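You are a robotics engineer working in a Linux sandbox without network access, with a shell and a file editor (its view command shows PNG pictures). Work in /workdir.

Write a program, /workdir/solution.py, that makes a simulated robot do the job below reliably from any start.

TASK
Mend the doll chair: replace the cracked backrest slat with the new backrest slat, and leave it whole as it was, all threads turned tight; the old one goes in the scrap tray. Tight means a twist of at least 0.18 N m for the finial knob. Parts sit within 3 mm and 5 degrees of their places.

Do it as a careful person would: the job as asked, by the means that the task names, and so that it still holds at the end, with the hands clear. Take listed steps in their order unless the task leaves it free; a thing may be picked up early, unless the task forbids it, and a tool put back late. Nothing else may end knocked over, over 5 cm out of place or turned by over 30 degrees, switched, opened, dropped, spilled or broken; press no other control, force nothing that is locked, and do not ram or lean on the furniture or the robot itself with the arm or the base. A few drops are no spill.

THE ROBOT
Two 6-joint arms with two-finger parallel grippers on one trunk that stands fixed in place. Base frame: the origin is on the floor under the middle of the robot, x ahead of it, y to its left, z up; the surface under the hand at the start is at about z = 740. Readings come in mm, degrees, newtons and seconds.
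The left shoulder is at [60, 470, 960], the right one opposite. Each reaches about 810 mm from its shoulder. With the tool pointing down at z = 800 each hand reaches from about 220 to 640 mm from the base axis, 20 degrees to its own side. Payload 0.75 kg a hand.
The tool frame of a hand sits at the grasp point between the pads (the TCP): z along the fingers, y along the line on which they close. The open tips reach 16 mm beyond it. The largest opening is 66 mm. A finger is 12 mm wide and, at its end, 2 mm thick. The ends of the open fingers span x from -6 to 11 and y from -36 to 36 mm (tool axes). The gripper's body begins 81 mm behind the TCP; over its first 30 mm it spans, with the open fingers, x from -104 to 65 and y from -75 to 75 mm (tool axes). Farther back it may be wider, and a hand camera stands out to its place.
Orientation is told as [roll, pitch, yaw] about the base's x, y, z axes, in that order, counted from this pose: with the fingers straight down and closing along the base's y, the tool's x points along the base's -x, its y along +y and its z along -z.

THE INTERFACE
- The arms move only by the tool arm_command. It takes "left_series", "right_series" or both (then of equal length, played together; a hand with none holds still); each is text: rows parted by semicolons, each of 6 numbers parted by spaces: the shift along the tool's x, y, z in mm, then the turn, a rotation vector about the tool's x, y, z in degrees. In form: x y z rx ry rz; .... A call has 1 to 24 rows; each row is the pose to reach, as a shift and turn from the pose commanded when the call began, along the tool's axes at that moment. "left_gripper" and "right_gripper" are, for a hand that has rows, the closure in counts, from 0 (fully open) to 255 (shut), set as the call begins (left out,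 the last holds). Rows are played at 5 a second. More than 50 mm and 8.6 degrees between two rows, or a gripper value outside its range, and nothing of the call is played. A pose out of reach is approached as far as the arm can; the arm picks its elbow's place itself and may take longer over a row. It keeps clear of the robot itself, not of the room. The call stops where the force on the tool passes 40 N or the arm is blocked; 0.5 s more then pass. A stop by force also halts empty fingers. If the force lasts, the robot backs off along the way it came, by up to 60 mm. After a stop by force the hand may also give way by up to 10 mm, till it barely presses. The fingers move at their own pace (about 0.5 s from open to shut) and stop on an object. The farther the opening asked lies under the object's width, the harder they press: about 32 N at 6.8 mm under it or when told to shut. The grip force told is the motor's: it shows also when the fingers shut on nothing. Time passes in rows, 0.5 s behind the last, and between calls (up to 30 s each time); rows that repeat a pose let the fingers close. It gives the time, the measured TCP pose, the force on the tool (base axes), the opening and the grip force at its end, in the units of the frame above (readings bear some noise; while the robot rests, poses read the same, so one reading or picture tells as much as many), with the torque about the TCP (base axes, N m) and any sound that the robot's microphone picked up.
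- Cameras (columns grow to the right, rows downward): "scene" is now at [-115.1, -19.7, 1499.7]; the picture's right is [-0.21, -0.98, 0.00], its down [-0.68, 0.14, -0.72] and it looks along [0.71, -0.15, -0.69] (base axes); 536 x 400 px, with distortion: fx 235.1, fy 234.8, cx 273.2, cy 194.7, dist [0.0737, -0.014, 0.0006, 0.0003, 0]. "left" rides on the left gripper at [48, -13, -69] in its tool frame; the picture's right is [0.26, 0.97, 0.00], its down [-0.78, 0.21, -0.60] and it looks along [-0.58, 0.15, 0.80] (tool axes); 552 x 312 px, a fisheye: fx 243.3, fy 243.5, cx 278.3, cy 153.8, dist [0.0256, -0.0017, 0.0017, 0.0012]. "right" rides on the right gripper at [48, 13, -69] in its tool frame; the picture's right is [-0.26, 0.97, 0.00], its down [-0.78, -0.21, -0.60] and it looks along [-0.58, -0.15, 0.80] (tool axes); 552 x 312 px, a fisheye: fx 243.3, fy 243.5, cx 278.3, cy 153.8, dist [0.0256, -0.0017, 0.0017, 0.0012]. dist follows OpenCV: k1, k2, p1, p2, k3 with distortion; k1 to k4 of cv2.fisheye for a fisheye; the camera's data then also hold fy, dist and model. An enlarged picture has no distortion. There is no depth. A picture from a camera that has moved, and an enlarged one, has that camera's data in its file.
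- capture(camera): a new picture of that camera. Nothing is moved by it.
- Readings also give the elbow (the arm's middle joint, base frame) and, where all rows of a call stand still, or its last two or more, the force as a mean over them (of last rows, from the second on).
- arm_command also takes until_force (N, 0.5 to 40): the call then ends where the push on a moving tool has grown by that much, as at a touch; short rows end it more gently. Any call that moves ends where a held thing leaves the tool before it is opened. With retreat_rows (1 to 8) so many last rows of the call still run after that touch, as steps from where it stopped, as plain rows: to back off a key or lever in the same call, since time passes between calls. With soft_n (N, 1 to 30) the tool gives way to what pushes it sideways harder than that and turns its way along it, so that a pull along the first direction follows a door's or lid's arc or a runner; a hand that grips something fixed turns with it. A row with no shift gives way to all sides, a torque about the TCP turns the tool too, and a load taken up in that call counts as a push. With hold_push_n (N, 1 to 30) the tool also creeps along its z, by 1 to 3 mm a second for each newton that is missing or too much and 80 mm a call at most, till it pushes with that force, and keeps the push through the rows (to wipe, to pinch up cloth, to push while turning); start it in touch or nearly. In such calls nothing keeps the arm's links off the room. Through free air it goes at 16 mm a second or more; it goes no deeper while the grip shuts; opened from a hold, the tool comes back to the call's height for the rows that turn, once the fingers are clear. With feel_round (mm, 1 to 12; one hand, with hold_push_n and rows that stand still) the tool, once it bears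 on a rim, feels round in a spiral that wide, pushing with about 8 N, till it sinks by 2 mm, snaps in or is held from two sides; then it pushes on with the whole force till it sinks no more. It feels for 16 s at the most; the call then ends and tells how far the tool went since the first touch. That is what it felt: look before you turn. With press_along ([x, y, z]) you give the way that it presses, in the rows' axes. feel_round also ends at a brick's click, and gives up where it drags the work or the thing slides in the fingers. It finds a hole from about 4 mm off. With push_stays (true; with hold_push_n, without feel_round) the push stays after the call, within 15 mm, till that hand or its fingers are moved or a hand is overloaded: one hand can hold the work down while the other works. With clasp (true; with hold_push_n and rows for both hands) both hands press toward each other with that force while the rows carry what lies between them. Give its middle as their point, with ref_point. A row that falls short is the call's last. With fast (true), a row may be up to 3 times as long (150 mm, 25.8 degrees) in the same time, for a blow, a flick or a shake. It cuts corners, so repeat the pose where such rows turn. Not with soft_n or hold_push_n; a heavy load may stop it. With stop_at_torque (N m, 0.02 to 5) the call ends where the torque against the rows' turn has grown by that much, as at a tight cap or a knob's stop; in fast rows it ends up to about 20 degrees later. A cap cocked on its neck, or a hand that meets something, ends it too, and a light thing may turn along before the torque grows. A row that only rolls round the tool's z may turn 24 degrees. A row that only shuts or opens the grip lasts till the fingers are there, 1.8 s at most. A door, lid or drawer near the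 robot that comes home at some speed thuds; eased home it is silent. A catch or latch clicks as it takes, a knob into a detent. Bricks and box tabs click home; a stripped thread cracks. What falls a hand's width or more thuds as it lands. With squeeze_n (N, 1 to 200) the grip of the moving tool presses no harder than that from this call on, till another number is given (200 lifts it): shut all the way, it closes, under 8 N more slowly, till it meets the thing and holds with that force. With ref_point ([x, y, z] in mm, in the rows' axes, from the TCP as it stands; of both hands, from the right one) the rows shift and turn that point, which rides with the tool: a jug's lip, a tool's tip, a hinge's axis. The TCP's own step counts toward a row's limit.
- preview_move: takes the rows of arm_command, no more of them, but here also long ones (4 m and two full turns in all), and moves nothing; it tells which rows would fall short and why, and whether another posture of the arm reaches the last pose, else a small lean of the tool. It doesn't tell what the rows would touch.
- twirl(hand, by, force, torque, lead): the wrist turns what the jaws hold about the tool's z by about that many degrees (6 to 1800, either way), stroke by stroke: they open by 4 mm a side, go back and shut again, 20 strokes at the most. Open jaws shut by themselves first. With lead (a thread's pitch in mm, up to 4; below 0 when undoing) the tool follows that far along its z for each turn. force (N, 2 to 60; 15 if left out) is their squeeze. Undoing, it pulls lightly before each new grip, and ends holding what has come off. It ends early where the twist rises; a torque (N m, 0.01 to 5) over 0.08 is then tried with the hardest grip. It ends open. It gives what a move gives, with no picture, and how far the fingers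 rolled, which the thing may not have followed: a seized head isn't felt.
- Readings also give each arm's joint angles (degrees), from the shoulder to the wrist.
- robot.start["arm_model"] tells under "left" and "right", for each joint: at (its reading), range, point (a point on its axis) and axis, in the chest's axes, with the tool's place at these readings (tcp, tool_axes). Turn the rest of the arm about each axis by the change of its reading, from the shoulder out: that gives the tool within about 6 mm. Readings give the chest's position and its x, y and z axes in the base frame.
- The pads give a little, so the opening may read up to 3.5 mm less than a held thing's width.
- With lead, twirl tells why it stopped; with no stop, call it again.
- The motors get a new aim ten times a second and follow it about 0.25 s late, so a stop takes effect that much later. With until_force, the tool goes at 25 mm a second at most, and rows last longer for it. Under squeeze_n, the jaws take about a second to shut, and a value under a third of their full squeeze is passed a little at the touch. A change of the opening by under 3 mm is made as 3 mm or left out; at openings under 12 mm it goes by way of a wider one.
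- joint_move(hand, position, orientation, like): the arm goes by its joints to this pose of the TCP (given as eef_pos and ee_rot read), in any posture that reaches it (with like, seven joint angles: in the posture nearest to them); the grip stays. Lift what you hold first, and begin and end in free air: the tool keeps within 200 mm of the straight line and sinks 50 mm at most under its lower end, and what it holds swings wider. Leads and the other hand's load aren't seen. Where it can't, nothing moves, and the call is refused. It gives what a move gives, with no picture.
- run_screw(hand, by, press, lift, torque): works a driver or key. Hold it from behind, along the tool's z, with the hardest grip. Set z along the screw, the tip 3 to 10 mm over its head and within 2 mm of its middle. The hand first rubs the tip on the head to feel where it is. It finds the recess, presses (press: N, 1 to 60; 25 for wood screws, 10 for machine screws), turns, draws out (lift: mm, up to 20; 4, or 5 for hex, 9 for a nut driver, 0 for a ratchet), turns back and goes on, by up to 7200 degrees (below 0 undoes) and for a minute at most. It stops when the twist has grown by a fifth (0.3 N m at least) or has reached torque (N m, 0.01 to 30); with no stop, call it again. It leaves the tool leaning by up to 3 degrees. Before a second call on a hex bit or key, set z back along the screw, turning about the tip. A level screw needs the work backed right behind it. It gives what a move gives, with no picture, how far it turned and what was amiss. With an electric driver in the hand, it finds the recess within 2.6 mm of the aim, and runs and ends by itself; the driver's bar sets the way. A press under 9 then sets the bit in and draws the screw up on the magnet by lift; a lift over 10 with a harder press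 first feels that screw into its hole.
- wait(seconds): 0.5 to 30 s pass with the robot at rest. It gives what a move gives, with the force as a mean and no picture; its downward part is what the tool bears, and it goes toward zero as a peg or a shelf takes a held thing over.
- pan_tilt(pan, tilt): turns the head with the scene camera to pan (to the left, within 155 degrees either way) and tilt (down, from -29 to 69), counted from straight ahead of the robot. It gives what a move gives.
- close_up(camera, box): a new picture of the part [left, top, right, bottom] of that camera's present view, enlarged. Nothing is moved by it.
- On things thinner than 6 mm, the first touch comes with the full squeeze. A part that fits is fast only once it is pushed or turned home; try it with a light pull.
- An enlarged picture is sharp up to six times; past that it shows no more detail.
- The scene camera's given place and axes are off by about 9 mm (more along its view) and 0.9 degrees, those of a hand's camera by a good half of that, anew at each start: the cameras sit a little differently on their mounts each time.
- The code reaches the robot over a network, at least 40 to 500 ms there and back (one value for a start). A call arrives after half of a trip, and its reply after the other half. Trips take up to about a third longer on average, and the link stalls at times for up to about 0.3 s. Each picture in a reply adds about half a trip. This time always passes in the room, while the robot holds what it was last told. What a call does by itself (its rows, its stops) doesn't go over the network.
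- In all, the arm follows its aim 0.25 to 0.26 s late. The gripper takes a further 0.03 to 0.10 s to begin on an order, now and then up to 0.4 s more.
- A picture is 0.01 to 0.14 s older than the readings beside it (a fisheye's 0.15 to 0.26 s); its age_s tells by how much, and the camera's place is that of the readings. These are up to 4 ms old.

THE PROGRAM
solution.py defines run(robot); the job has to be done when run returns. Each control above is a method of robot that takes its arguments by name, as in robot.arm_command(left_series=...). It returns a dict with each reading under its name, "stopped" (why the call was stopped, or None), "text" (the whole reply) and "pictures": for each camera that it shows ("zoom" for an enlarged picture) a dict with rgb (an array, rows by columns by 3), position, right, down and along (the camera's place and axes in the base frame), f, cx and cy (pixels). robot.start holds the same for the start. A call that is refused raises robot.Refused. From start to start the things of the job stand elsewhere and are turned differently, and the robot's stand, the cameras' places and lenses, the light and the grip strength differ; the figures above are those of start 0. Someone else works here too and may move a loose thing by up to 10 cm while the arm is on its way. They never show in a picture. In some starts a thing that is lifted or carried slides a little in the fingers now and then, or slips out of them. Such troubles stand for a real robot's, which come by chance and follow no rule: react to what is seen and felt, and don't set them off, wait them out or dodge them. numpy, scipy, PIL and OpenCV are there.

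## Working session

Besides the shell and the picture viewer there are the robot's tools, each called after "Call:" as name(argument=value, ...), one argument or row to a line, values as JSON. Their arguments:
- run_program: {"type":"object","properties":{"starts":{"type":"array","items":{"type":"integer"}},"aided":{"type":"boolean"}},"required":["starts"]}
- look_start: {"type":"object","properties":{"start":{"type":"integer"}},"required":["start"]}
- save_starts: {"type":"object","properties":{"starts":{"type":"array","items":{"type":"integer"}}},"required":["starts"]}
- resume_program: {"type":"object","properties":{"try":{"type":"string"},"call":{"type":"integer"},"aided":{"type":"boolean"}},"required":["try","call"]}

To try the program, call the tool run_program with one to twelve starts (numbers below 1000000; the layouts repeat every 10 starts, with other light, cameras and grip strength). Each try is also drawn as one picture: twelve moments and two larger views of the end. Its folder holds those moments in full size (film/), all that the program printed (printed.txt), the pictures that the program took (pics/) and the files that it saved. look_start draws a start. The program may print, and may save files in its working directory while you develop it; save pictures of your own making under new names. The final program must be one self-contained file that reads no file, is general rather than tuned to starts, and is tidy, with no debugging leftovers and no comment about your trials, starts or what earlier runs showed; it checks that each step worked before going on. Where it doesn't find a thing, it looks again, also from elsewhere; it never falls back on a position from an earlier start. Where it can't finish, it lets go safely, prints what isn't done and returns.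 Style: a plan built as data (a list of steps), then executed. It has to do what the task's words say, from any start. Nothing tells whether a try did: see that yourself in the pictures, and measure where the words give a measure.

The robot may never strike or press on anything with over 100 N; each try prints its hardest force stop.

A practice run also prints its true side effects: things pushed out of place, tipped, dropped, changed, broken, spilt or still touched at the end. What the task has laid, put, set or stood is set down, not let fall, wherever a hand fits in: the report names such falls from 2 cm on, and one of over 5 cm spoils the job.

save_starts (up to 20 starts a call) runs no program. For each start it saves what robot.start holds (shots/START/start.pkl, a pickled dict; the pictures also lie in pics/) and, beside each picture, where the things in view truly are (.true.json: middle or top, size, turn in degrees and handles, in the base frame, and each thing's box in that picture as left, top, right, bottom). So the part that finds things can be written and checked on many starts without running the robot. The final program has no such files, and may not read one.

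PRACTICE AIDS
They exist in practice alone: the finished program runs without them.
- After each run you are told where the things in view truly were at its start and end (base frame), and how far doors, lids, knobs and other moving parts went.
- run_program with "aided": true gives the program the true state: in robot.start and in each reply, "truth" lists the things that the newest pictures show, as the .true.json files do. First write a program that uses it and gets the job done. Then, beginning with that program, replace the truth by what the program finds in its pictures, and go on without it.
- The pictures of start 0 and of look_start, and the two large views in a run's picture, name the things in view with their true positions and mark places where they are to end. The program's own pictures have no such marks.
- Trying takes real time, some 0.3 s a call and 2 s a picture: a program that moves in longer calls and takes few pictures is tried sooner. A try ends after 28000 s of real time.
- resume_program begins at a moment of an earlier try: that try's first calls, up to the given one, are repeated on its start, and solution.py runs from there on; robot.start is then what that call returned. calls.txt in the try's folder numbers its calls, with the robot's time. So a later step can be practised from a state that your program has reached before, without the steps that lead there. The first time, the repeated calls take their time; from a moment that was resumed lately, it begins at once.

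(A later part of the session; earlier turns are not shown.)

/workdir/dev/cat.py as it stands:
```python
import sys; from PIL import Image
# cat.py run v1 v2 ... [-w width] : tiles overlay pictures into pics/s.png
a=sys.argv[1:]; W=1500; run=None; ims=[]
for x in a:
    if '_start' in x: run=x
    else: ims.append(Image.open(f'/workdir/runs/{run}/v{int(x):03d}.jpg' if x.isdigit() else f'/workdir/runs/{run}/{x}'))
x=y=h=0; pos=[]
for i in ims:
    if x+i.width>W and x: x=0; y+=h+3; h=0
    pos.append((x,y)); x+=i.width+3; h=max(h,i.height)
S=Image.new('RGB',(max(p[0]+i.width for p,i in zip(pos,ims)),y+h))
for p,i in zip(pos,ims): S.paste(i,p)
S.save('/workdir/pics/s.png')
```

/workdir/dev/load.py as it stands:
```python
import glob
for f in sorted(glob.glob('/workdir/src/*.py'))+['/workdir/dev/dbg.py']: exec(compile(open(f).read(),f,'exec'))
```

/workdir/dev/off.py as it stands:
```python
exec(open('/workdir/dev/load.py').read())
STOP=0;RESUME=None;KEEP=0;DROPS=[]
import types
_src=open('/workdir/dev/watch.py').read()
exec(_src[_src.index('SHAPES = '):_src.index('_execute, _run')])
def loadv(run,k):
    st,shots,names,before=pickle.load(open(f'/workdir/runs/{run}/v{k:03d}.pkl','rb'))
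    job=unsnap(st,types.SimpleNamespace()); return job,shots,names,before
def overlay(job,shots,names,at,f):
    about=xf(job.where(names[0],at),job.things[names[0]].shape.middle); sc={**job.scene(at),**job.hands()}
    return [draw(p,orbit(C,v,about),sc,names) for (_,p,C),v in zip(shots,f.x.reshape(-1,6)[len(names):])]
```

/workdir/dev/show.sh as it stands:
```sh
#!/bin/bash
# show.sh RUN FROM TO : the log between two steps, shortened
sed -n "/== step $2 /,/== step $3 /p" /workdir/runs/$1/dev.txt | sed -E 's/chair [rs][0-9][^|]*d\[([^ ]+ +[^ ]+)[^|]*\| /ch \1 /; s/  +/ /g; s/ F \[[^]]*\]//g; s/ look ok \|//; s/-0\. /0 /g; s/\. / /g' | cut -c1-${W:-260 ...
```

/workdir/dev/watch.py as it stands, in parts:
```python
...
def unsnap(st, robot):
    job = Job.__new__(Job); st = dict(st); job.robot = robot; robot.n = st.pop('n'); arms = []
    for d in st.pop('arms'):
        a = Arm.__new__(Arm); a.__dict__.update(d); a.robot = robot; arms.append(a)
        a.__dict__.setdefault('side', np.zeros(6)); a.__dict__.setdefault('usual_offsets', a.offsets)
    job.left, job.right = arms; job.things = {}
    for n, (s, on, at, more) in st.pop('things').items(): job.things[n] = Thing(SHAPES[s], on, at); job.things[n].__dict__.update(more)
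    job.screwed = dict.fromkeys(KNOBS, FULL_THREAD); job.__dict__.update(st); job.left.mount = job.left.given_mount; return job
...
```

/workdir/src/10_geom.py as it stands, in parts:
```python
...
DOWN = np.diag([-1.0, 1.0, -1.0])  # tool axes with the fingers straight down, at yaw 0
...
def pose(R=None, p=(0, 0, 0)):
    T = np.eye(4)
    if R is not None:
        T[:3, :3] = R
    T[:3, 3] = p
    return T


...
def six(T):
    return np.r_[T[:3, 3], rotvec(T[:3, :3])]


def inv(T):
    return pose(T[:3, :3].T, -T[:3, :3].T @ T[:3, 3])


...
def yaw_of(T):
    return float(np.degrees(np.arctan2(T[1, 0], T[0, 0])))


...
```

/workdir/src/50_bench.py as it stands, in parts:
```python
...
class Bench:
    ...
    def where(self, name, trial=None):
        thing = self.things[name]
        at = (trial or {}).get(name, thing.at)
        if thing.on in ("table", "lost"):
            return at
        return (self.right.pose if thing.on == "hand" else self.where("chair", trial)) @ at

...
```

View /workdir/pics/s.png

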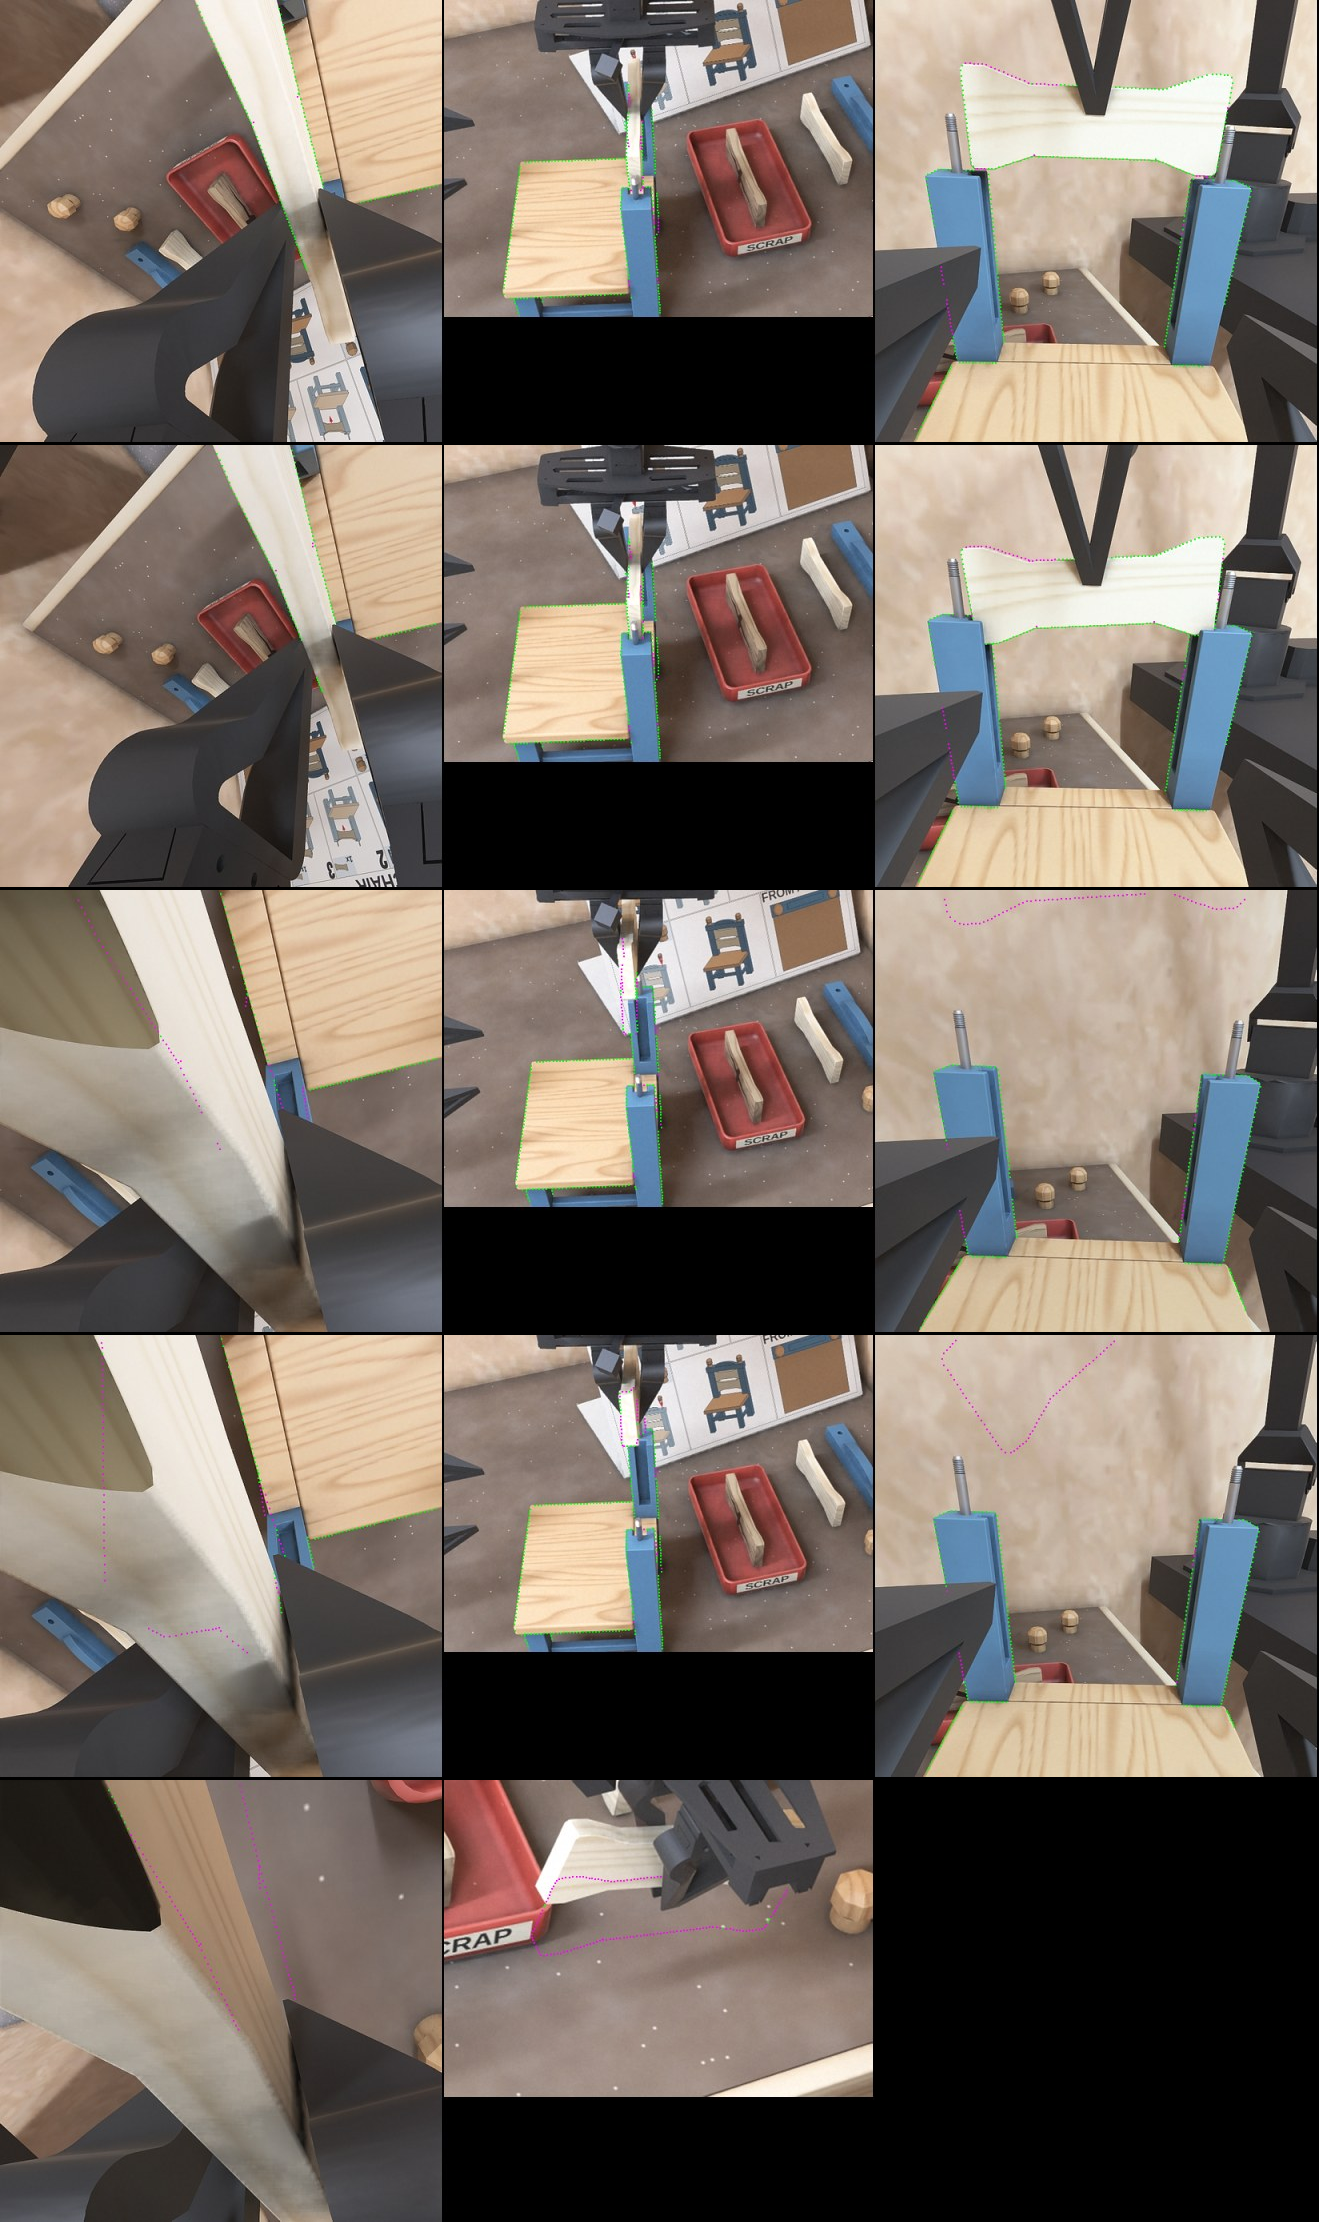

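```bash
cd /workdir; cat > dev/entry.py <<'EOF'
import re,glob,sys,numpy as np
np.set_printoptions(precision=1,suppress=True,linewidth=170)
what=sys.argv[1]; rows=[]
for f in sorted(sum((glob.glob(f'/workdir/runs/{r}_start*/dev.txt') for r in sys.argv[2:]),[])):
    run=f.split('/')[-2]; txt=open(f).read()
    for seg in re.split(r'== step ',txt)[11:]:
        rel=[(m.group(1),np.array(m.group(2).split(),float)) for m in re.finditer(r'v(\d+) .*'+what+r' [rs]\d.* rel\[([^\]]*)\]',seg)]
        if what=='slat': r=[(v,x) for v,x in rel if 205<x[2]<232]
        else: r=[(v,x) for v,x in rel if 232<x[2]<258 and (what=='rail' or x[2]>245)]
        if r: print(run[4:].replace('start',''),' | '.join(f'{x[0]:4.1f} {x[1]:4.1f} {x[2]:5.1f} p{x[4]:4.1f} y{x[5]*(what!="knob"):4.1f}' for v,x in r[:5]))
EOF
python3 dev/entry.py slat 034 035
```

```text
30  0.1  0.2 223.2 p-0.0 y-0.2 |  0.3  0.0 211.1 p 0.1 y-0.2
30 -1.2 -0.0 225.4 p 0.2 y-0.2 | -0.8 -0.1 213.2 p 0.2 y-0.1
31  0.0  0.2 226.1 p 0.2 y 0.1 |  0.4  0.3 214.1 p 0.3 y-0.0
31 -0.7 -0.2 226.6 p 0.2 y 0.1 | -0.2  0.2 214.9 p 0.3 y 0.0
32  1.4 -0.3 225.7 p 0.5 y-0.1 |  1.0 -0.4 215.4 p 0.6 y-0.0
32 -1.1 -0.6 225.5 p 0.7 y 0.1 | -0.7 -0.5 215.5 p 1.2 y 0.1
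33  0.9 -1.1 224.7 p-0.4 y-0.2 |  2.3 -0.6 223.0 p-0.2 y-0.1 |  1.2 -0.3 212.4 p-1.3 y-0.1
33  0.5  0.3 224.8 p-0.4 y-0.1 |  0.5  0.1 212.5 p 0.1 y-0.1
34 -0.8 -0.3 225.2 p-0.1 y-0.0 | -0.6 -0.3 212.2 p 0.2 y-0.1
34  0.5 -0.4 224.3 p 1.4 y 0.4 |  0.4 -0.6 212.6 p 1.8 y-0.0
35  0.2 -0.5 222.6 p-0.3 y-0.1 |  0.2 -0.8 210.6 p-0.1 y-0.1
35  0.3 -0.3 222.4 p-0.1 y-0.4 |  0.6 -0.2 209.6 p-0.1 y-0.2
36  0.6 -0.2 221.3 p-0.2 y 0.0 |  1.2 -0.3 211.3 p-0.2 y 0.1
36  0.8  1.1 222.2 p-0.2 y-0.4 |  0.8  0.0 219.2 p 0.3 y-0.1 |  0.5 -0.2 208.0 p 0.6 y-0.1
37  0.2  0.5 221.9 p 0.1 y 0.2 |  0.2 -0.1 210.4 p 0.3 y 0.2
37  2.4 -0.3 223.5 p-0.2 y-0.3 |  1.4 -0.2 214.1 p-3.5 y-0.1
38 -0.1 -0.3 224.0 p 0.4 y-0.1 |  0.1 -0.2 211.5 p 0.3 y-0.1
38 -0.3 -0.1 224.9 p 0.4 y-0.0 |  0.3  0.0 211.0 p 0.3 y-0.0
44 -0.9  0.7 222.5 p-0.1 y-0.0 | -0.5  0.1 209.8 p-0.1 y-0.0
44 -0.0  0.7 223.9 p 0.5 y-0.2 | -0.2 -0.3 211.9 p 0.5 y-0.2
45  0.7 -1.7 226.2 p-0.3 y-0.2 |  0.8 -0.1 224.2 p-0.4 y-0.2 |  1.1  0.1 212.1 p-0.2 y-0.1
45  1.7  0.0 223.9 p-0.8 y-0.4 |  1.2 -0.3 212.8 p-1.2 y-0.0
42 -0.0 -0.6 226.9 p 0.5 y-0.0 |  0.4 -0.3 213.9 p 0.4 y 0.0
42  0.4 -1.8 224.9 p 0.6 y 0.1 |  0.4  0.3 227.6 p 0.4 y-0.3 |  0.4 -0.2 215.9 p 0.5 y-0.1
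49  2.0  0.4 224.6 p-0.3 y-0.3 |  2.0  0.1 213.5 p-4.2 y-0.3
50 -0.8  0.1 225.0 p 0.1 y-0.3 | -0.4  0.3 212.7 p 0.1 y-0.2
50  0.8 -0.7 224.0 p-0.0 y-0.1 |  0.6 -0.3 211.2 p 0.0 y-0.1
51  0.1 -0.1 224.8 p 0.4 y-0.1 |  0.1 -0.3 213.2 p 0.9 y 0.1
51 -0.1 -0.3 226.8 p 1.1 y-0.1 |  0.2 -0.1 215.3 p 1.2 y-0.1
52 -0.3 -0.2 224.3 p 0.3 y-0.0 | -0.1  0.1 211.8 p 0.6 y 0.0
52  0.9 -0.6 224.0 p-0.1 y 0.1 |  0.9  0.2 210.5 p 0.1 y 0.2
53  0.1 -1.2 222.7 p 0.2 y 0.2 |  0.9 -1.2 223.6 p-0.1 y 0.1 |  0.3 -0.6 212.6 p 0.2 y-0.1
53  0.6 -1.2 222.8 p 0.1 y 0.1 | -0.2  0.2 223.5 p-0.2 y-0.2 |  0.3 -0.2 211.3 p-0.1 y-0.2
54  0.7  0.3 223.2 p-0.0 y-0.1 |  0.8  0.0 210.8 p 0.2 y-0.2
54  0.7  0.2 224.8 p 0.1 y-0.3 |  1.0 -0.0 211.8 p-0.0 y-0.2
55  0.9 -0.3 223.2 p-0.5 y-0.2 |  0.9 -0.7 210.1 p-0.8 y 0.0
55  1.4 -0.3 224.9 p 0.8 y-0.2 |  0.9 -0.4 211.6 p 0.9 y-0.1
56  2.5 -0.5 222.2 p-0.9 y-0.2 |  1.7 -1.1 223.4 p-0.5 y-0.1 |  1.4 -0.4 213.4 p-4.0 y-0.2
56  0.4  0.1 221.9 p-0.6 y-0.2 |  0.4  0.1 210.4 p-0.3 y-0.1
57  0.7 -0.9 221.3 p-0.3 y 0.1 |  0.3 -0.5 208.9 p 0.6 y-0.0
57  0.1  0.5 223.2 p-0.1 y 0.0 | -0.4 -0.5 211.5 p 0.3 y 0.1
58 -0.6  0.5 223.4 p 0.2 y 0.1 | -0.4 -0.1 211.6 p 0.5 y 0.1
58 -1.5  0.9 223.4 p 0.1 y 0.1 | -0.8  0.2 212.9 p 0.3 y 0.1
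59  1.2  0.0 223.4 p-0.1 y-0.4 |  1.2 -0.3 211.9 p-0.6 y-0.0
59  1.6  1.2 222.1 p 0.1 y-0.2 |  0.4 -1.1 223.5 p-0.2 y-0.2 |  0.3 -1.9 221.1 p-0.1 y-0.1 |  1.5  0.1 225.5 p-0.0 y-0.3 |  1.1 -0.3 213.2 p 0.1 y-0.1
```

```bash
cd /workdir; python3 dev/entry.py rail 034 035; W=200 dev/show.sh 035_start51 13 15 | cut -c1-220
```

```text
30  0.2 -0.0 255.0 p-0.1 y 0.0 |  0.1 -0.7 241.5 p-0.1 y 0.2
31  1.1 -0.2 252.5 p-0.1 y-0.1 |  0.5 -1.1 240.3 p-0.1 y-0.0
32  0.7 -0.3 251.7 p-0.1 y 0.4 |  0.9 -0.4 239.2 p-0.0 y 0.4
33  1.3 -0.7 251.9 p-0.2 y 0.2 | -0.8 -0.2 253.3 p 0.1 y-0.1 | -0.2 -0.2 240.4 p 0.0 y 0.0
34 -0.2 -0.6 253.3 p 0.0 y 0.3 |  0.0 -0.8 240.3 p 0.0 y 0.3
35 -0.2  0.9 249.5 p-0.3 y-0.1 |  0.5  0.6 237.7 p-0.3 y-0.3
36 -0.5 -1.3 252.4 p-0.3 y-0.3 | -0.0  0.3 252.2 p-0.0 y 0.1 |  0.4  0.3 240.6 p-0.0 y 0.1
37  1.0  0.1 252.1 p-0.3 y 0.0 |  1.0  0.1 237.6 p-0.2 y 0.1
38  0.9 -0.7 252.8 p 0.2 y 0.2 |  0.7 -0.9 241.2 p 0.3 y 0.3
44  0.5 -0.3 251.7 p-0.0 y 0.2 |  0.5 -1.0 241.1 p-0.0 y 0.2
45  1.0 -1.2 254.1 p-0.2 y-0.0 |  0.4 -0.9 253.3 p 0.1 y-0.2 |  0.4 -1.1 241.5 p 0.1 y-0.1
42  0.3 -0.1 252.5 p 0.3 y 0.1 |  0.3 -0.9 241.7 p 0.4 y 0.3
50  1.6 -0.8 251.4 p-0.3 y 0.1 |  0.2  0.5 251.7 p 0.1 y 0.0 |  0.5  0.3 239.7 p 0.1 y 0.0
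51  0.9  0.3 251.9 p 0.2 y 0.0 |  0.8 -0.5 240.1 p 0.4 y 0.1
52 -0.2 -0.2 252.9 p 0.0 y-0.1 | -0.1 -0.5 241.9 p 0.1 y 0.0
53 -0.2 -0.4 254.5 p 0.4 y 0.2 |  0.6 -1.1 241.2 p 0.2 y 0.3
54  0.7  0.0 251.4 p-0.1 y 0.1 |  0.9 -0.1 239.0 p-0.1 y 0.2
55  0.9  0.1 250.9 p-0.2 y-0.0 |  0.8 -0.6 237.9 p-0.2 y-0.1
56  1.8 -1.1 251.9 p-0.1 y 0.0 |  0.0 -0.8 250.9 p 0.3 y-0.2 |  0.1 -1.0 238.2 p 0.0 y-0.1
57  6.9 -0.1 253.3 p 0.6 y-0.0 |  8.6 -0.7 253.1 p 0.5 y-0.2 | 24.3 -0.6 254.7 p 0.5 y-0.2 | -0.4 -1.0 253.2 p 0.7 y-0.1 |  0.3 -0.7 239.5 p 0.5 y-0.0
58 -0.2 -0.1 253.4 p 0.0 y-0.0 |  0.2 -0.4 240.7 p 0.0 y 0.2
59  0.3 -0.3 252.0 p 0.0 y 0.3 |  0.3 -1.1 240.5 p 2.5 y 0.0
== step 13 call 300 t 556 real 1303 done: put the sound slat back
 v060 c302 t561 search15 ok | rail r80/80 d[-0.2 -1 0.9 0 -0.1 -0.2]
 v061 c305 t566 rail r189/189 d[0.1 1.1 -0.3 -0.1 0 0 ]
 settle 2 [-1.1 -1.1 -0.6 0.2 0.1 -0.3]; sink [-0.8 -0.2 0.2 0.3 0.2 -0.2]
 v062 c316 t586 ch 0.3 0.3 rail r170/173,s43/46,l108/144 d[-0.5 0 -0.4 -0.1 0.4 -0.3] rel[-2 -3.6 272.7 0.3 0.5 0.1]
 settle 3 [-0.1 0.3 0.4 0 -0.1 0 ]; sink [-0.9 0 -0.7 -0.1 0.1 0 ]
 v063 c323 t595 ch 0.6 0.3 rail r165/173,s44/44,l151/162 d[0.3 0.1 -0.1 0 0.1 0 ] rel[0.9 0.3 251.9 0.1 0.2 0 ]
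 sink [-0.8 0.5 0.2 -0.1 0 0 ]
 v064 c327 t598 ch 0.2 0.2 rail r158/175,s41/42,l155/163 d[0.1 0 0 -0.1 0 0 ] rel[0.8 -0.5 240.1 -0.1 0.4 0.1]
 sink [-0.7 0.4 3.2 0 -0.1 0 ]
 v065 c333 t604 ch -1.2 -0.8 rail r185/187,s70/70,l132/143 d[0.8 -0.5 1.5 -0.3 0.3 0 ] rel[0.8 -0.5 222.5 -0.3 0.3 0 ]
could not put the rail back: the rail is not seated
 sight left 0.84
 v066 c345 t625 ch 1.2 -0.3 rail r186/186,s85/85,l132/141 d[-0.2 0.1 -1 0 -0.2 -0.1] rel[0.6 -0.4 221.5 -0.3 0.1 0 ]
 v067 c348 t625 ch -0.2 -1.9 rail r187/187,s85/85,l134/142 d[0 0 0.1 -0.1 0 0 ] rel[0.6 -0.4 221.6 -0.4 0.2 0 ]

== step 14 call 348 t 625 real 1385 done: put the rail back
 v068 c350 t630 search15 ok | right knob r31/36 d[0.2 -1.3 0.7 -0.1 0 0.2]
 v069 c353 t635 right knob r66/81 d[-0.5 1.1 -0.6 -0.3 -0.1 0 ]
 settle 2 [0 -0.8 -0.6 0.2 -0.1 0.4]; sink [-0.8 2.3 0.2 0.2 0 0.5]
 v070 c364 t655 ch -0.6 2.2 right knob r46/66,s9/10,l22/25 d[0.2 0 0.1 0 -0.2 0.6] rel[73.3 -2 282.9 -1 0.5 0.6]
 settle 3 [ 0.1 0.3 0.4 0 -0.3 0 ]; sink [-0.3 0.2 0.6 0 -0.3 0 ]
 v071 c371 t664 ch 0 0.2 right knob r52/68,s8/9,l26/29 d[0.1 0 0 0 0 -0.3] rel[75.3 -0.1 253.4 0 0.2 -0.4]
 sink [-0.6 -0.2 2.2 -0.1 -0.2 0 ]
 v072 c375 t666 ch 0.1 0.4 right knob r50/69,s9/9,l26/29 d[0.2 0 0 0 -0.7 0.1] rel[75.3 0.2 247 0 -0.6 -0.2]
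 [call 376 t 670.3 STOP stopped in row 15 (left hand): the force on the tool passed its limit at 40 N (the readings are from after the stop); the commanded pose is now the measured one stops so far: 1
could not put the right knob back: the left arm was stopped: stopped in row 15 (left hand): the force on the tool passed its limit at 40 N (the readings are from after the stop); the commanded pose is
 sight left 0.89
 v073 c387 t689 ch 0.6 0 right knob r44/62,s9/11,l25/31 d[0.5 0.1 -0.3 0.2 -2.3 -0.8] rel[75.1 -1.5 279.9 -0.3 -3.3 -0.5]
 settle 4 [ 0.4 -0.4 -0.6 0 -0.1 -0.1]; sink [ 0.6 0.2 -0.4 0 -0.1 0 ]
 v074 c395 t704 ch -0.6 0.1 right knob r51/66,s8/9,l27/31 d[0.1 0 -0.1 0 -0.1 0.5] rel[74.9 -0.2 252.3 0.2 -0.1 0.4]
 sink [ 0.3 -0.5 2 0 -0.1 -0.1]
 v075 c399 t706 ch -0.2 0.5 right knob r51/66,s9/9,l27/31 d[0.2 0 0.1 0 -0.7 -0.2] rel[75.4 0.2 247.1 0.1 -0.8 0.1]
 r90:T0.04,o25.0 v076 c404 t720 right knob r69/76 d[2 -2.4 0.1 -0.3 -0.6 2 ] ecc[1.7 2.1 5.5]
 r315:T0.07,o24.6 v077 c409 t728 ch -1 0.6 right knob r59/66,s17/17 d[0.5 0 1 0.2 -0.3 1 ] rel[75 -0.5 246.8 -0.1 -0.4 -87.7]

== step 15 call 409 t 728 real 1524 done: put the right knob back
```

```bash
cd /workdir; cat > dev/g7.py <<'EOF'
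exec(open('/workdir/dev/off.py').read())
import sys
for run,n0 in (('035_start51',376),('035_start54',None),('035_start50',None),('035_start52',None)):
    L=pickle.load(open(f'/workdir/runs/{run}/log.pkl','rb'))
    job=unsnap(pickle.load(open(f'/workdir/runs/{run}/step14.pkl','rb')),types.SimpleNamespace()); W=job.where('chair')
    n14=pickle.load(open(f'/workdir/runs/{run}/step14.pkl','rb'))['n']; k=0
    for n,name,kw,r in L:
        if n>n14 and 'left_series' in kw and k<3:
            k+=1
            R=Rotation.from_euler('xyz',r['left_ee_rot'],degrees=True).as_matrix()@DOWN; T=inv(W)@job.left_fix@pose(R,r['left_eef_pos'])
            R=Rotation.from_euler('xyz',r['right_ee_rot'],degrees=True).as_matrix()@DOWN; U=inv(W)@pose(R,r['right_eef_pos'])
            print(run,n,len(kw['left_series'].split(';')),'L',T[:3,3].round(),T[:3,2],'F',W[:3,:3].T@r['left_ft_force'],'R',U[:3,3].round(),round(yaw_of(U)),r['right_ft_force'],r['stopped'],r['left_joint angles'])
    print(six(job.left_fix))
EOF
python3 dev/g7.py; grep -n "376\|375" runs/035_start51/calls.txt | cut -c1-400; ls runs/035_start51/film
```

```text
035_start51 376 17 L [   6. -117.  132.] [ 0.03  0.61 -0.79] F [-3.85  3.35  0.92] R [ 83.  13. 272.] -1 [0.3, 0.5, 2.0] stopped in row 15 (left hand): the force on the tool passed its limit at 40 N (the readings are from after the stop); the commanded pose is now the measured one [47.4, 45.4, 0.0, 66.2, 37.2, 55.8, 103.2]
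035_start51 378 16 L [ 195. -487.  397.] [ 0.01  0.06 -1.  ] F [-0.89 -0.53 -0.7 ] R [ 83.  12. 318.] -1 [-0.7, -0.3, -0.4] None [23.7, -17.2, 0.0, 93.8, 0.5, 102.9, 24.1]
035_start51 381 17 L [   1. -179.  262.] [0.05 0.99 0.1 ] F [ 2.33 -0.24  0.8 ] R [-43. 336. 339.] 14 [-0.8, 0.6, -0.6] None [32.6, 40.3, 0.0, 85.0, 100.5, 80.5, 38.0]
[ 11.68 -38.28  28.38  -2.15   1.4    1.65]
035_start54 356 16 L [   7. -119.  126.] [ 0.04  0.61 -0.79] F [ 0.05 -0.19  1.1 ] R [ 71.   2. 274.] -2 [1.2, 0.3, 2.5] stopped in row 14 (left hand): the force on the tool passed its limit at 40 N (the readings are from after the stop); the commanded pose is now the measured one [47.0, 48.5, 0.0, 60.8, 37.2, 61.7, 102.9]
035_start54 358 16 L [ 226. -480.  387.] [-0.03  0.05 -1.  ] F [-0.55 -0.25  0.3 ] R [ 71.   2. 325.] -2 [0.9, 1.4, 0.2] None [23.9, -17.6, 0.0, 94.0, 0.3, 103.0, 24.6]
035_start54 361 17 L [  -0. -180.  260.] [0.03 1.   0.09] F [ 2.3  -0.84  1.29] R [-73. 326. 343.] 12 [0.1, -0.7, -1.0] None [32.6, 42.6, 0.0, 79.9, 98.7, 81.1, 42.7]
[ 25.12 -72.56   9.87  -3.07  -0.32   4.13]
035_start50 359 16 L [  -0. -111.  124.] [ 0.    0.65 -0.76] F [ 6.86 -6.11 17.78] R [ 72.   2. 274.] 1 [-0.1, -0.5, 9.2] None [44.9, 49.2, 0.0, 60.1, 42.2, 56.6, 99.3]
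035_start50 360 12 L [  -1. -110.  124.] [-0.    0.65 -0.76] F [ 8.05 -7.17 23.38] R [ 72.   2. 274.] 1 [0.6, -0.9, 8.0] None [44.9, 49.3, 0.0, 60.0, 42.5, 56.3, 98.8]
035_start50 414 9 L [   4. -149.  194.] [ 0.04  0.6  -0.8 ] F [-1.99  0.5  -1.9 ] R [ 71.   1. 311.] 111 [0.5, 1.5, 0.1] None [42.1, 41.5, 0.0, 59.4, 36.8, 67.5, 105.4]
[-2.64 -3.06  5.85  0.14  0.07  0.49]
035_start52 369 16 L [  -0. -114.  118.] [ 0.01  0.63 -0.77] F [ 3.32 -3.9  16.19] R [ 89.  -1. 272.] -3 [1.3, -1.0, 9.1] None [44.9, 43.1, 0.0, 71.4, 43.1, 53.6, 98.5]
035_start52 370 12 L [  -2. -112.  118.] [-0.    0.64 -0.76] F [ 6.32 -6.64 23.08] R [ 89.  -1. 272.] -3 [1.1, -1.4, 8.7] None [44.9, 43.3, 0.0, 71.5, 44.1, 52.7, 97.2]
035_start52 422 9 L [   3. -152.  192.] [ 0.03  0.6  -0.8 ] F [-1.73  1.1  -1.  ] R [ 88.  -1. 314.] 111 [0.0, -0.3, -0.1] None [41.8, 34.9, 0.0, 70.2, 37.4, 64.6, 104.8]
[ 42.09 -33.86  -5.49  -1.14  -0.98  -0.12]
188:188 375.8 s arm_command
375:375 666.5 s close_up
376:376 670.3 s arm_command
00_0s.png
01_42s.png
02_86s.png
03_130s.png
04_194s.png
05_272s.png
06_341s.png
07_475s.png
08_660s.png
09_819s.png
10_958s.png
11_1064s.png
```

```bash
cd /workdir; W=200 dev/show.sh 035_start58 14 17 | cut -c1-200
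```

```text
== step 14 call 326 t 570 real 1384 done: put the rail back
 v063 c328 t574 search15 ok | right knob r29/34 d[0.1 0 0.6 -0.2 0 0.3]
 v064 c331 t578 right knob r66/76 d[0.3 -0.4 -0.3 -0.1 -0.2 -0.6]
 settle 2 [-0.5 0.1 0.2 0.1 0.1 0.4]; sink [-0.1 1 0.2 0.2 0.1 0.4]
 [call 337 t 591.7 STOP stopped in row 9 (right hand): the held thing left the tool; the commanded pose is now the measured one heard: thud | stopped in row 9 (right hand): the held thing left the too
could not put the right knob back: the right arm was stopped: stopped in row 9 (right hand): the held thing left the tool; the commanded pose is now the measured one
 sight left 0.94
 v065 c349 t609 look FAIL | ch 1.4 -0.6 right knob r12/74,s0/29,l6/45 d[-3.9 2.7 10.5 0.1 -0.5 6.9] rel[71.1 2.7 251.5 0.1 -0.5 6.9]
 v066 c353 t609 look FAIL | ch 1.8 0 right knob r10/75,s1/31,l6/46 d[-3.8 2.5 10.5 0 -0.6 6.6] rel[71.2 2.5 251.5 0 -0.6 6.6]
 search15 False no guesses
 v067 c355 t616 search140L ok | right knob r35/35 d[36.8 14.2 0.8 0 -0.1 -49 ]
 v068 c358 t622 lookL ok | right knob r59/75 d[0.4 0.1 -0.4 0.2 0 0.3]
 settle 3 [-0.3 0.4 1 0 -0.3 -0.2]; sink [19.5 9.2 17 -0.4 -4.1 1.6]
 [call 363 t 633.3 STOP stopped in row 1 (right hand): the force on the tool passed its limit at 44 N (the readings are from after the stop); the commanded pose is now the measured one stops so far: 1
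could not put the right knob back: the right hand was stopped: stopped in row 1 (right hand): the force on the tool passed its limit at 44 N (the readings are from after the stop); the commanded pose 
 sight left 0.94
 v069 c374 t659 search15L ok | right knob r28/28 d[1.6 -16.5 0.5 -0.1 -0.1 23.3]
 v070 c377 t663 lookL ok | right knob r68/76 d[0.4 -0.2 0.2 0.2 0.1 0.1]
 settle 2 [ 0.2 -0.2 -0.6 0 0 0 ]; sink [-0.7 0.3 -1.3 0.1 0.2 -0.1]
 sight right 0.88
 v071 c389 t687 lookL ok | ch 0.1 0 right knob r39/54,s21/21,l29/40 d[1.5 -0.1 -4.4 0 -5.3 -0.2] rel[75.1 -3.4 267.5 -3.6 0 0.4]
 settle 4 [0 -0.4 -0.8 -0.2 0 -0.1]; sink [-1.2 0.3 -0.3 -0.2 0.2 0.2]
 v072 c397 t698 lookL ok | ch 0.2 -0.1 right knob r31/54,s19/21,l30/38 d[-0.4 0 -0.3 0 1.1 -0.3] rel[76.2 0.3 252.1 1.4 -0.4 0.2]
 sink [-0.9 0.5 2.3 0.1 0.1 0.1]
 v073 c401 t703 lookL ok | ch 1 -0.1 right knob r43/54,s20/21,l26/38 d[0.1 0 0 0 -0.7 0.4] rel[74.7 0.2 247 0.8 0.2 0.3]
 v074 c409 t718 ch 1.4 0.4 right knob r67/79,s27/28,l38/44 d[0.1 -0.1 0 -0.1 -0.5 0.6] rel[75.1 -0.1 247 -0.1 -0.5 0.6]

== step 15 call 409 t 718 real 1547 done: put the right knob back
 v075 c414 t726 ch -0.4 0.3 right knob r67/77,s27/28 d[0.1 -0.2 0.8 0 0 0.1] rel[75.2 -0.3 247.8 -0.1 -0.5 0.7]
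 settle 2 [ 0.5 -0.8 -1.2 -0.2 0.2 0.2]; sink [ 0.4 0 -1.4 -0.2 0.2 0.3]
 v076 c420 t738 right knob r63/69 d[0.5 0.3 0.9 -0.1 -0.3 3.3] ecc[0.5 -0.4 3.5]
 r315:T0.07,o23.1 v077 c423 t746 right knob r63/71 d[0.7 0.7 1.1 -0.1 -0.5 4.8] ecc[0.5 -0.7 3.3]
 r315:T0.05,o23.1 v078 c426 t755 right knob r63/71 d[0.6 0.9 1 0 -0.4 4.9] ecc[0.5 -1 3.2]
 r315:T0.06,o23.1 v079 c429 t763 right knob r63/69 d[-0.8 -0.3 1 -0.1 -0.2 4.9] ecc[-0.8 0.3 4.1]
 r315:T0.06,o23.1 v080 c432 t771 right knob r63/69 d[-0.3 -0.6 1 0 -0.4 4.8] ecc[-0.4 0.5 3.7]
 r315:T0.05,o23.1 v081 c435 t780 right knob r62/69 d[-0.4 -1.4 1.1 0 -0.5 4.5] ecc[-0.5 1.4 3.6]
 r315:T0.07,o23.1 v082 c438 t788 right knob r63/70 d[-0.6 -1.8 1 0 -0.4 4.4] ecc[-0.7 1.7 4 ]
 r180:T0.04,o23.4 v083 c441 t794 right knob r68/70 d[-1 -1.6 1 0 -0.4 2.7] ecc[-1 1.6 4.8]
 r3:T0.08 r3:T0.05 r15:T0.05 r15:T0.06 r15:T0.06 r15:T0.07 r15:T0.04 r15:T0.18 r3:T0.17 r3:T0.22 r3:T0.3 r2:T0.28 r3:T0.33 r2:T0.34 sight left 0.92
 v084 c463 t815 ch -2.1 1.9 right knob r41/52,s19/21,l37/39 d[0.1 0.1 0.1 -0.2 -0.7 2.1] rel[74.9 0 241.1 0.6 -0.6 117.5]

== step 16 call 463 t 815 real 1736 done: tighten the right knob
 search15 False no guesses
 v085 c465 t820 search140L ok | left knob r30/32 d[-51.1 87.9 0.6 0 0 -75.2]
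 [call 466 t 824.4 STOP stopped in row 10 (right hand): the force on the tool passed its limit at 45 N (the readings are from after the stop); the commanded pose is now the measured one stops so far: 
could not put the left knob back: the right arm was stopped: stopped in row 10 (right hand): the force on the tool passed its limit at 45 N (the readings are from after the stop); the commanded pose i
 sight left 0.91
 [call 475 t 842.8 STOP stopped in row 13 (right hand): the arm was blocked (hand on something outside); the commanded pose is now the measured one stops so far: 3, the hardest at 45 N | stopped in ro
could not put the left knob back: the right arm was stopped: stopped in row 13 (right hand): the arm was blocked (hand on something outside); the commanded pose is now the measured one
 sight left 0.91
 [call 484 t 860.9 STOP stopped in row 13 (right hand): the arm was blocked (hand on something outside); the commanded pose is now the measured one stops so far: 4, the hardest at 45 N | stopped in ro
could not put the left knob back: the right arm was stopped: stopped in row 13 (right hand): the arm was blocked (hand on something outside); the commanded pose is now the measured one
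 sight left 0.91
 [call 493 t 879.1 STOP stopped in row 13 (right hand): the arm was blocked (hand on something outside); the commanded pose is now the measured one stops so far: 5, the hardest at 45 N | stopped in ro
could not put the left knob back: the right arm was stopped: stopped in row 13 (right hand): the arm was blocked (hand on something outside); the commanded pose is now the measured one
not done: put the left knob back
not done: tighten the left knob
not done: put the chair back where it stood
not done: clear the hands
```

```bash
cd /workdir; python3 dev/cat.py 035_start58 67 68 69 70 85; cat > dev/g8.py <<'EOF'
exec(open('/workdir/dev/off.py').read())
import sys,glob
for d in sorted(glob.glob('/workdir/runs/03[45]_start*')):
    L=pickle.load(open(f'{d}/log.pkl','rb')); out=[]
    for i,(n,name,kw,r) in enumerate(L):
        if 'hold_push_n' in kw:
            a=L[i-1][3]; out.append(f"{n}: F{a['left_ft_force'][2]:.0f} dz{r['left_eef_pos'][2]-a['left_eef_pos'][2]:.0f}")
    print(d[-11:],out)
EOF
python3 dev/g8.py
```

```text
034_start30 ['45: F1 dz-7', '362: F19 dz0', '462: F17 dz-0']
034_start31 ['45: F1 dz-1', '364: F20 dz-0', '457: F18 dz0']
034_start32 ['46: F-0 dz-4', '386: F23 dz-0', '473: F20 dz0']
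034_start33 ['45: F0 dz-10', '391: F21 dz0', '479: F18 dz-0']
034_start34 ['45: F2 dz-0', '367: F19 dz-0', '481: F17 dz0']
034_start35 ['45: F1 dz-26', '387: F12 dz-0', '475: F16 dz-0']
034_start36 ['45: F0 dz-8', '382: F15 dz-0', '467: F16 dz0']
034_start37 ['46: F-0 dz-11', '380: F16 dz-0', '481: F12 dz-0']
034_start38 ['45: F-0 dz-20', '359: F11 dz-0', '454: F10 dz-0']
034_start39 []
034_start44 ['45: F1 dz-9', '364: F16 dz-0', '455: F16 dz-0']
034_start45 ['46: F-1 dz-7', '410: F18 dz-0', '512: F14 dz0']
035_start42 ['46: F-1 dz-6', '372: F18 dz-0', '473: F17 dz-0']
035_start49 ['46: F-1 dz-16']
035_start50 ['45: F0 dz-10', '360: F18 dz-0', '448: F16 dz-0']
035_start51 ['45: F1 dz-6', '401: F0 dz-6', '522: F21 dz0']
035_start52 ['46: F1 dz-10', '370: F16 dz-0', '475: F14 dz-0']
035_start53 ['45: F-1 dz-9', '373: F14 dz-0', '459: F14 dz-0']
035_start54 ['45: F0 dz-10', '383: F1 dz-11', '470: F18 dz-0']
035_start55 ['45: F1 dz-24', '355: F15 dz-0', '444: F14 dz0']
035_start56 ['45: F0 dz-17', '425: F13 dz0', '512: F13 dz-0']
035_start57 ['46: F1 dz-15', '385: F15 dz-0', '486: F12 dz-1']
035_start58 ['45: F1 dz-17', '411: F14 dz-0']
035_start59 ['46: F-0 dz-17', '401: F13 dz-0', '491: F12 dz-0']
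```

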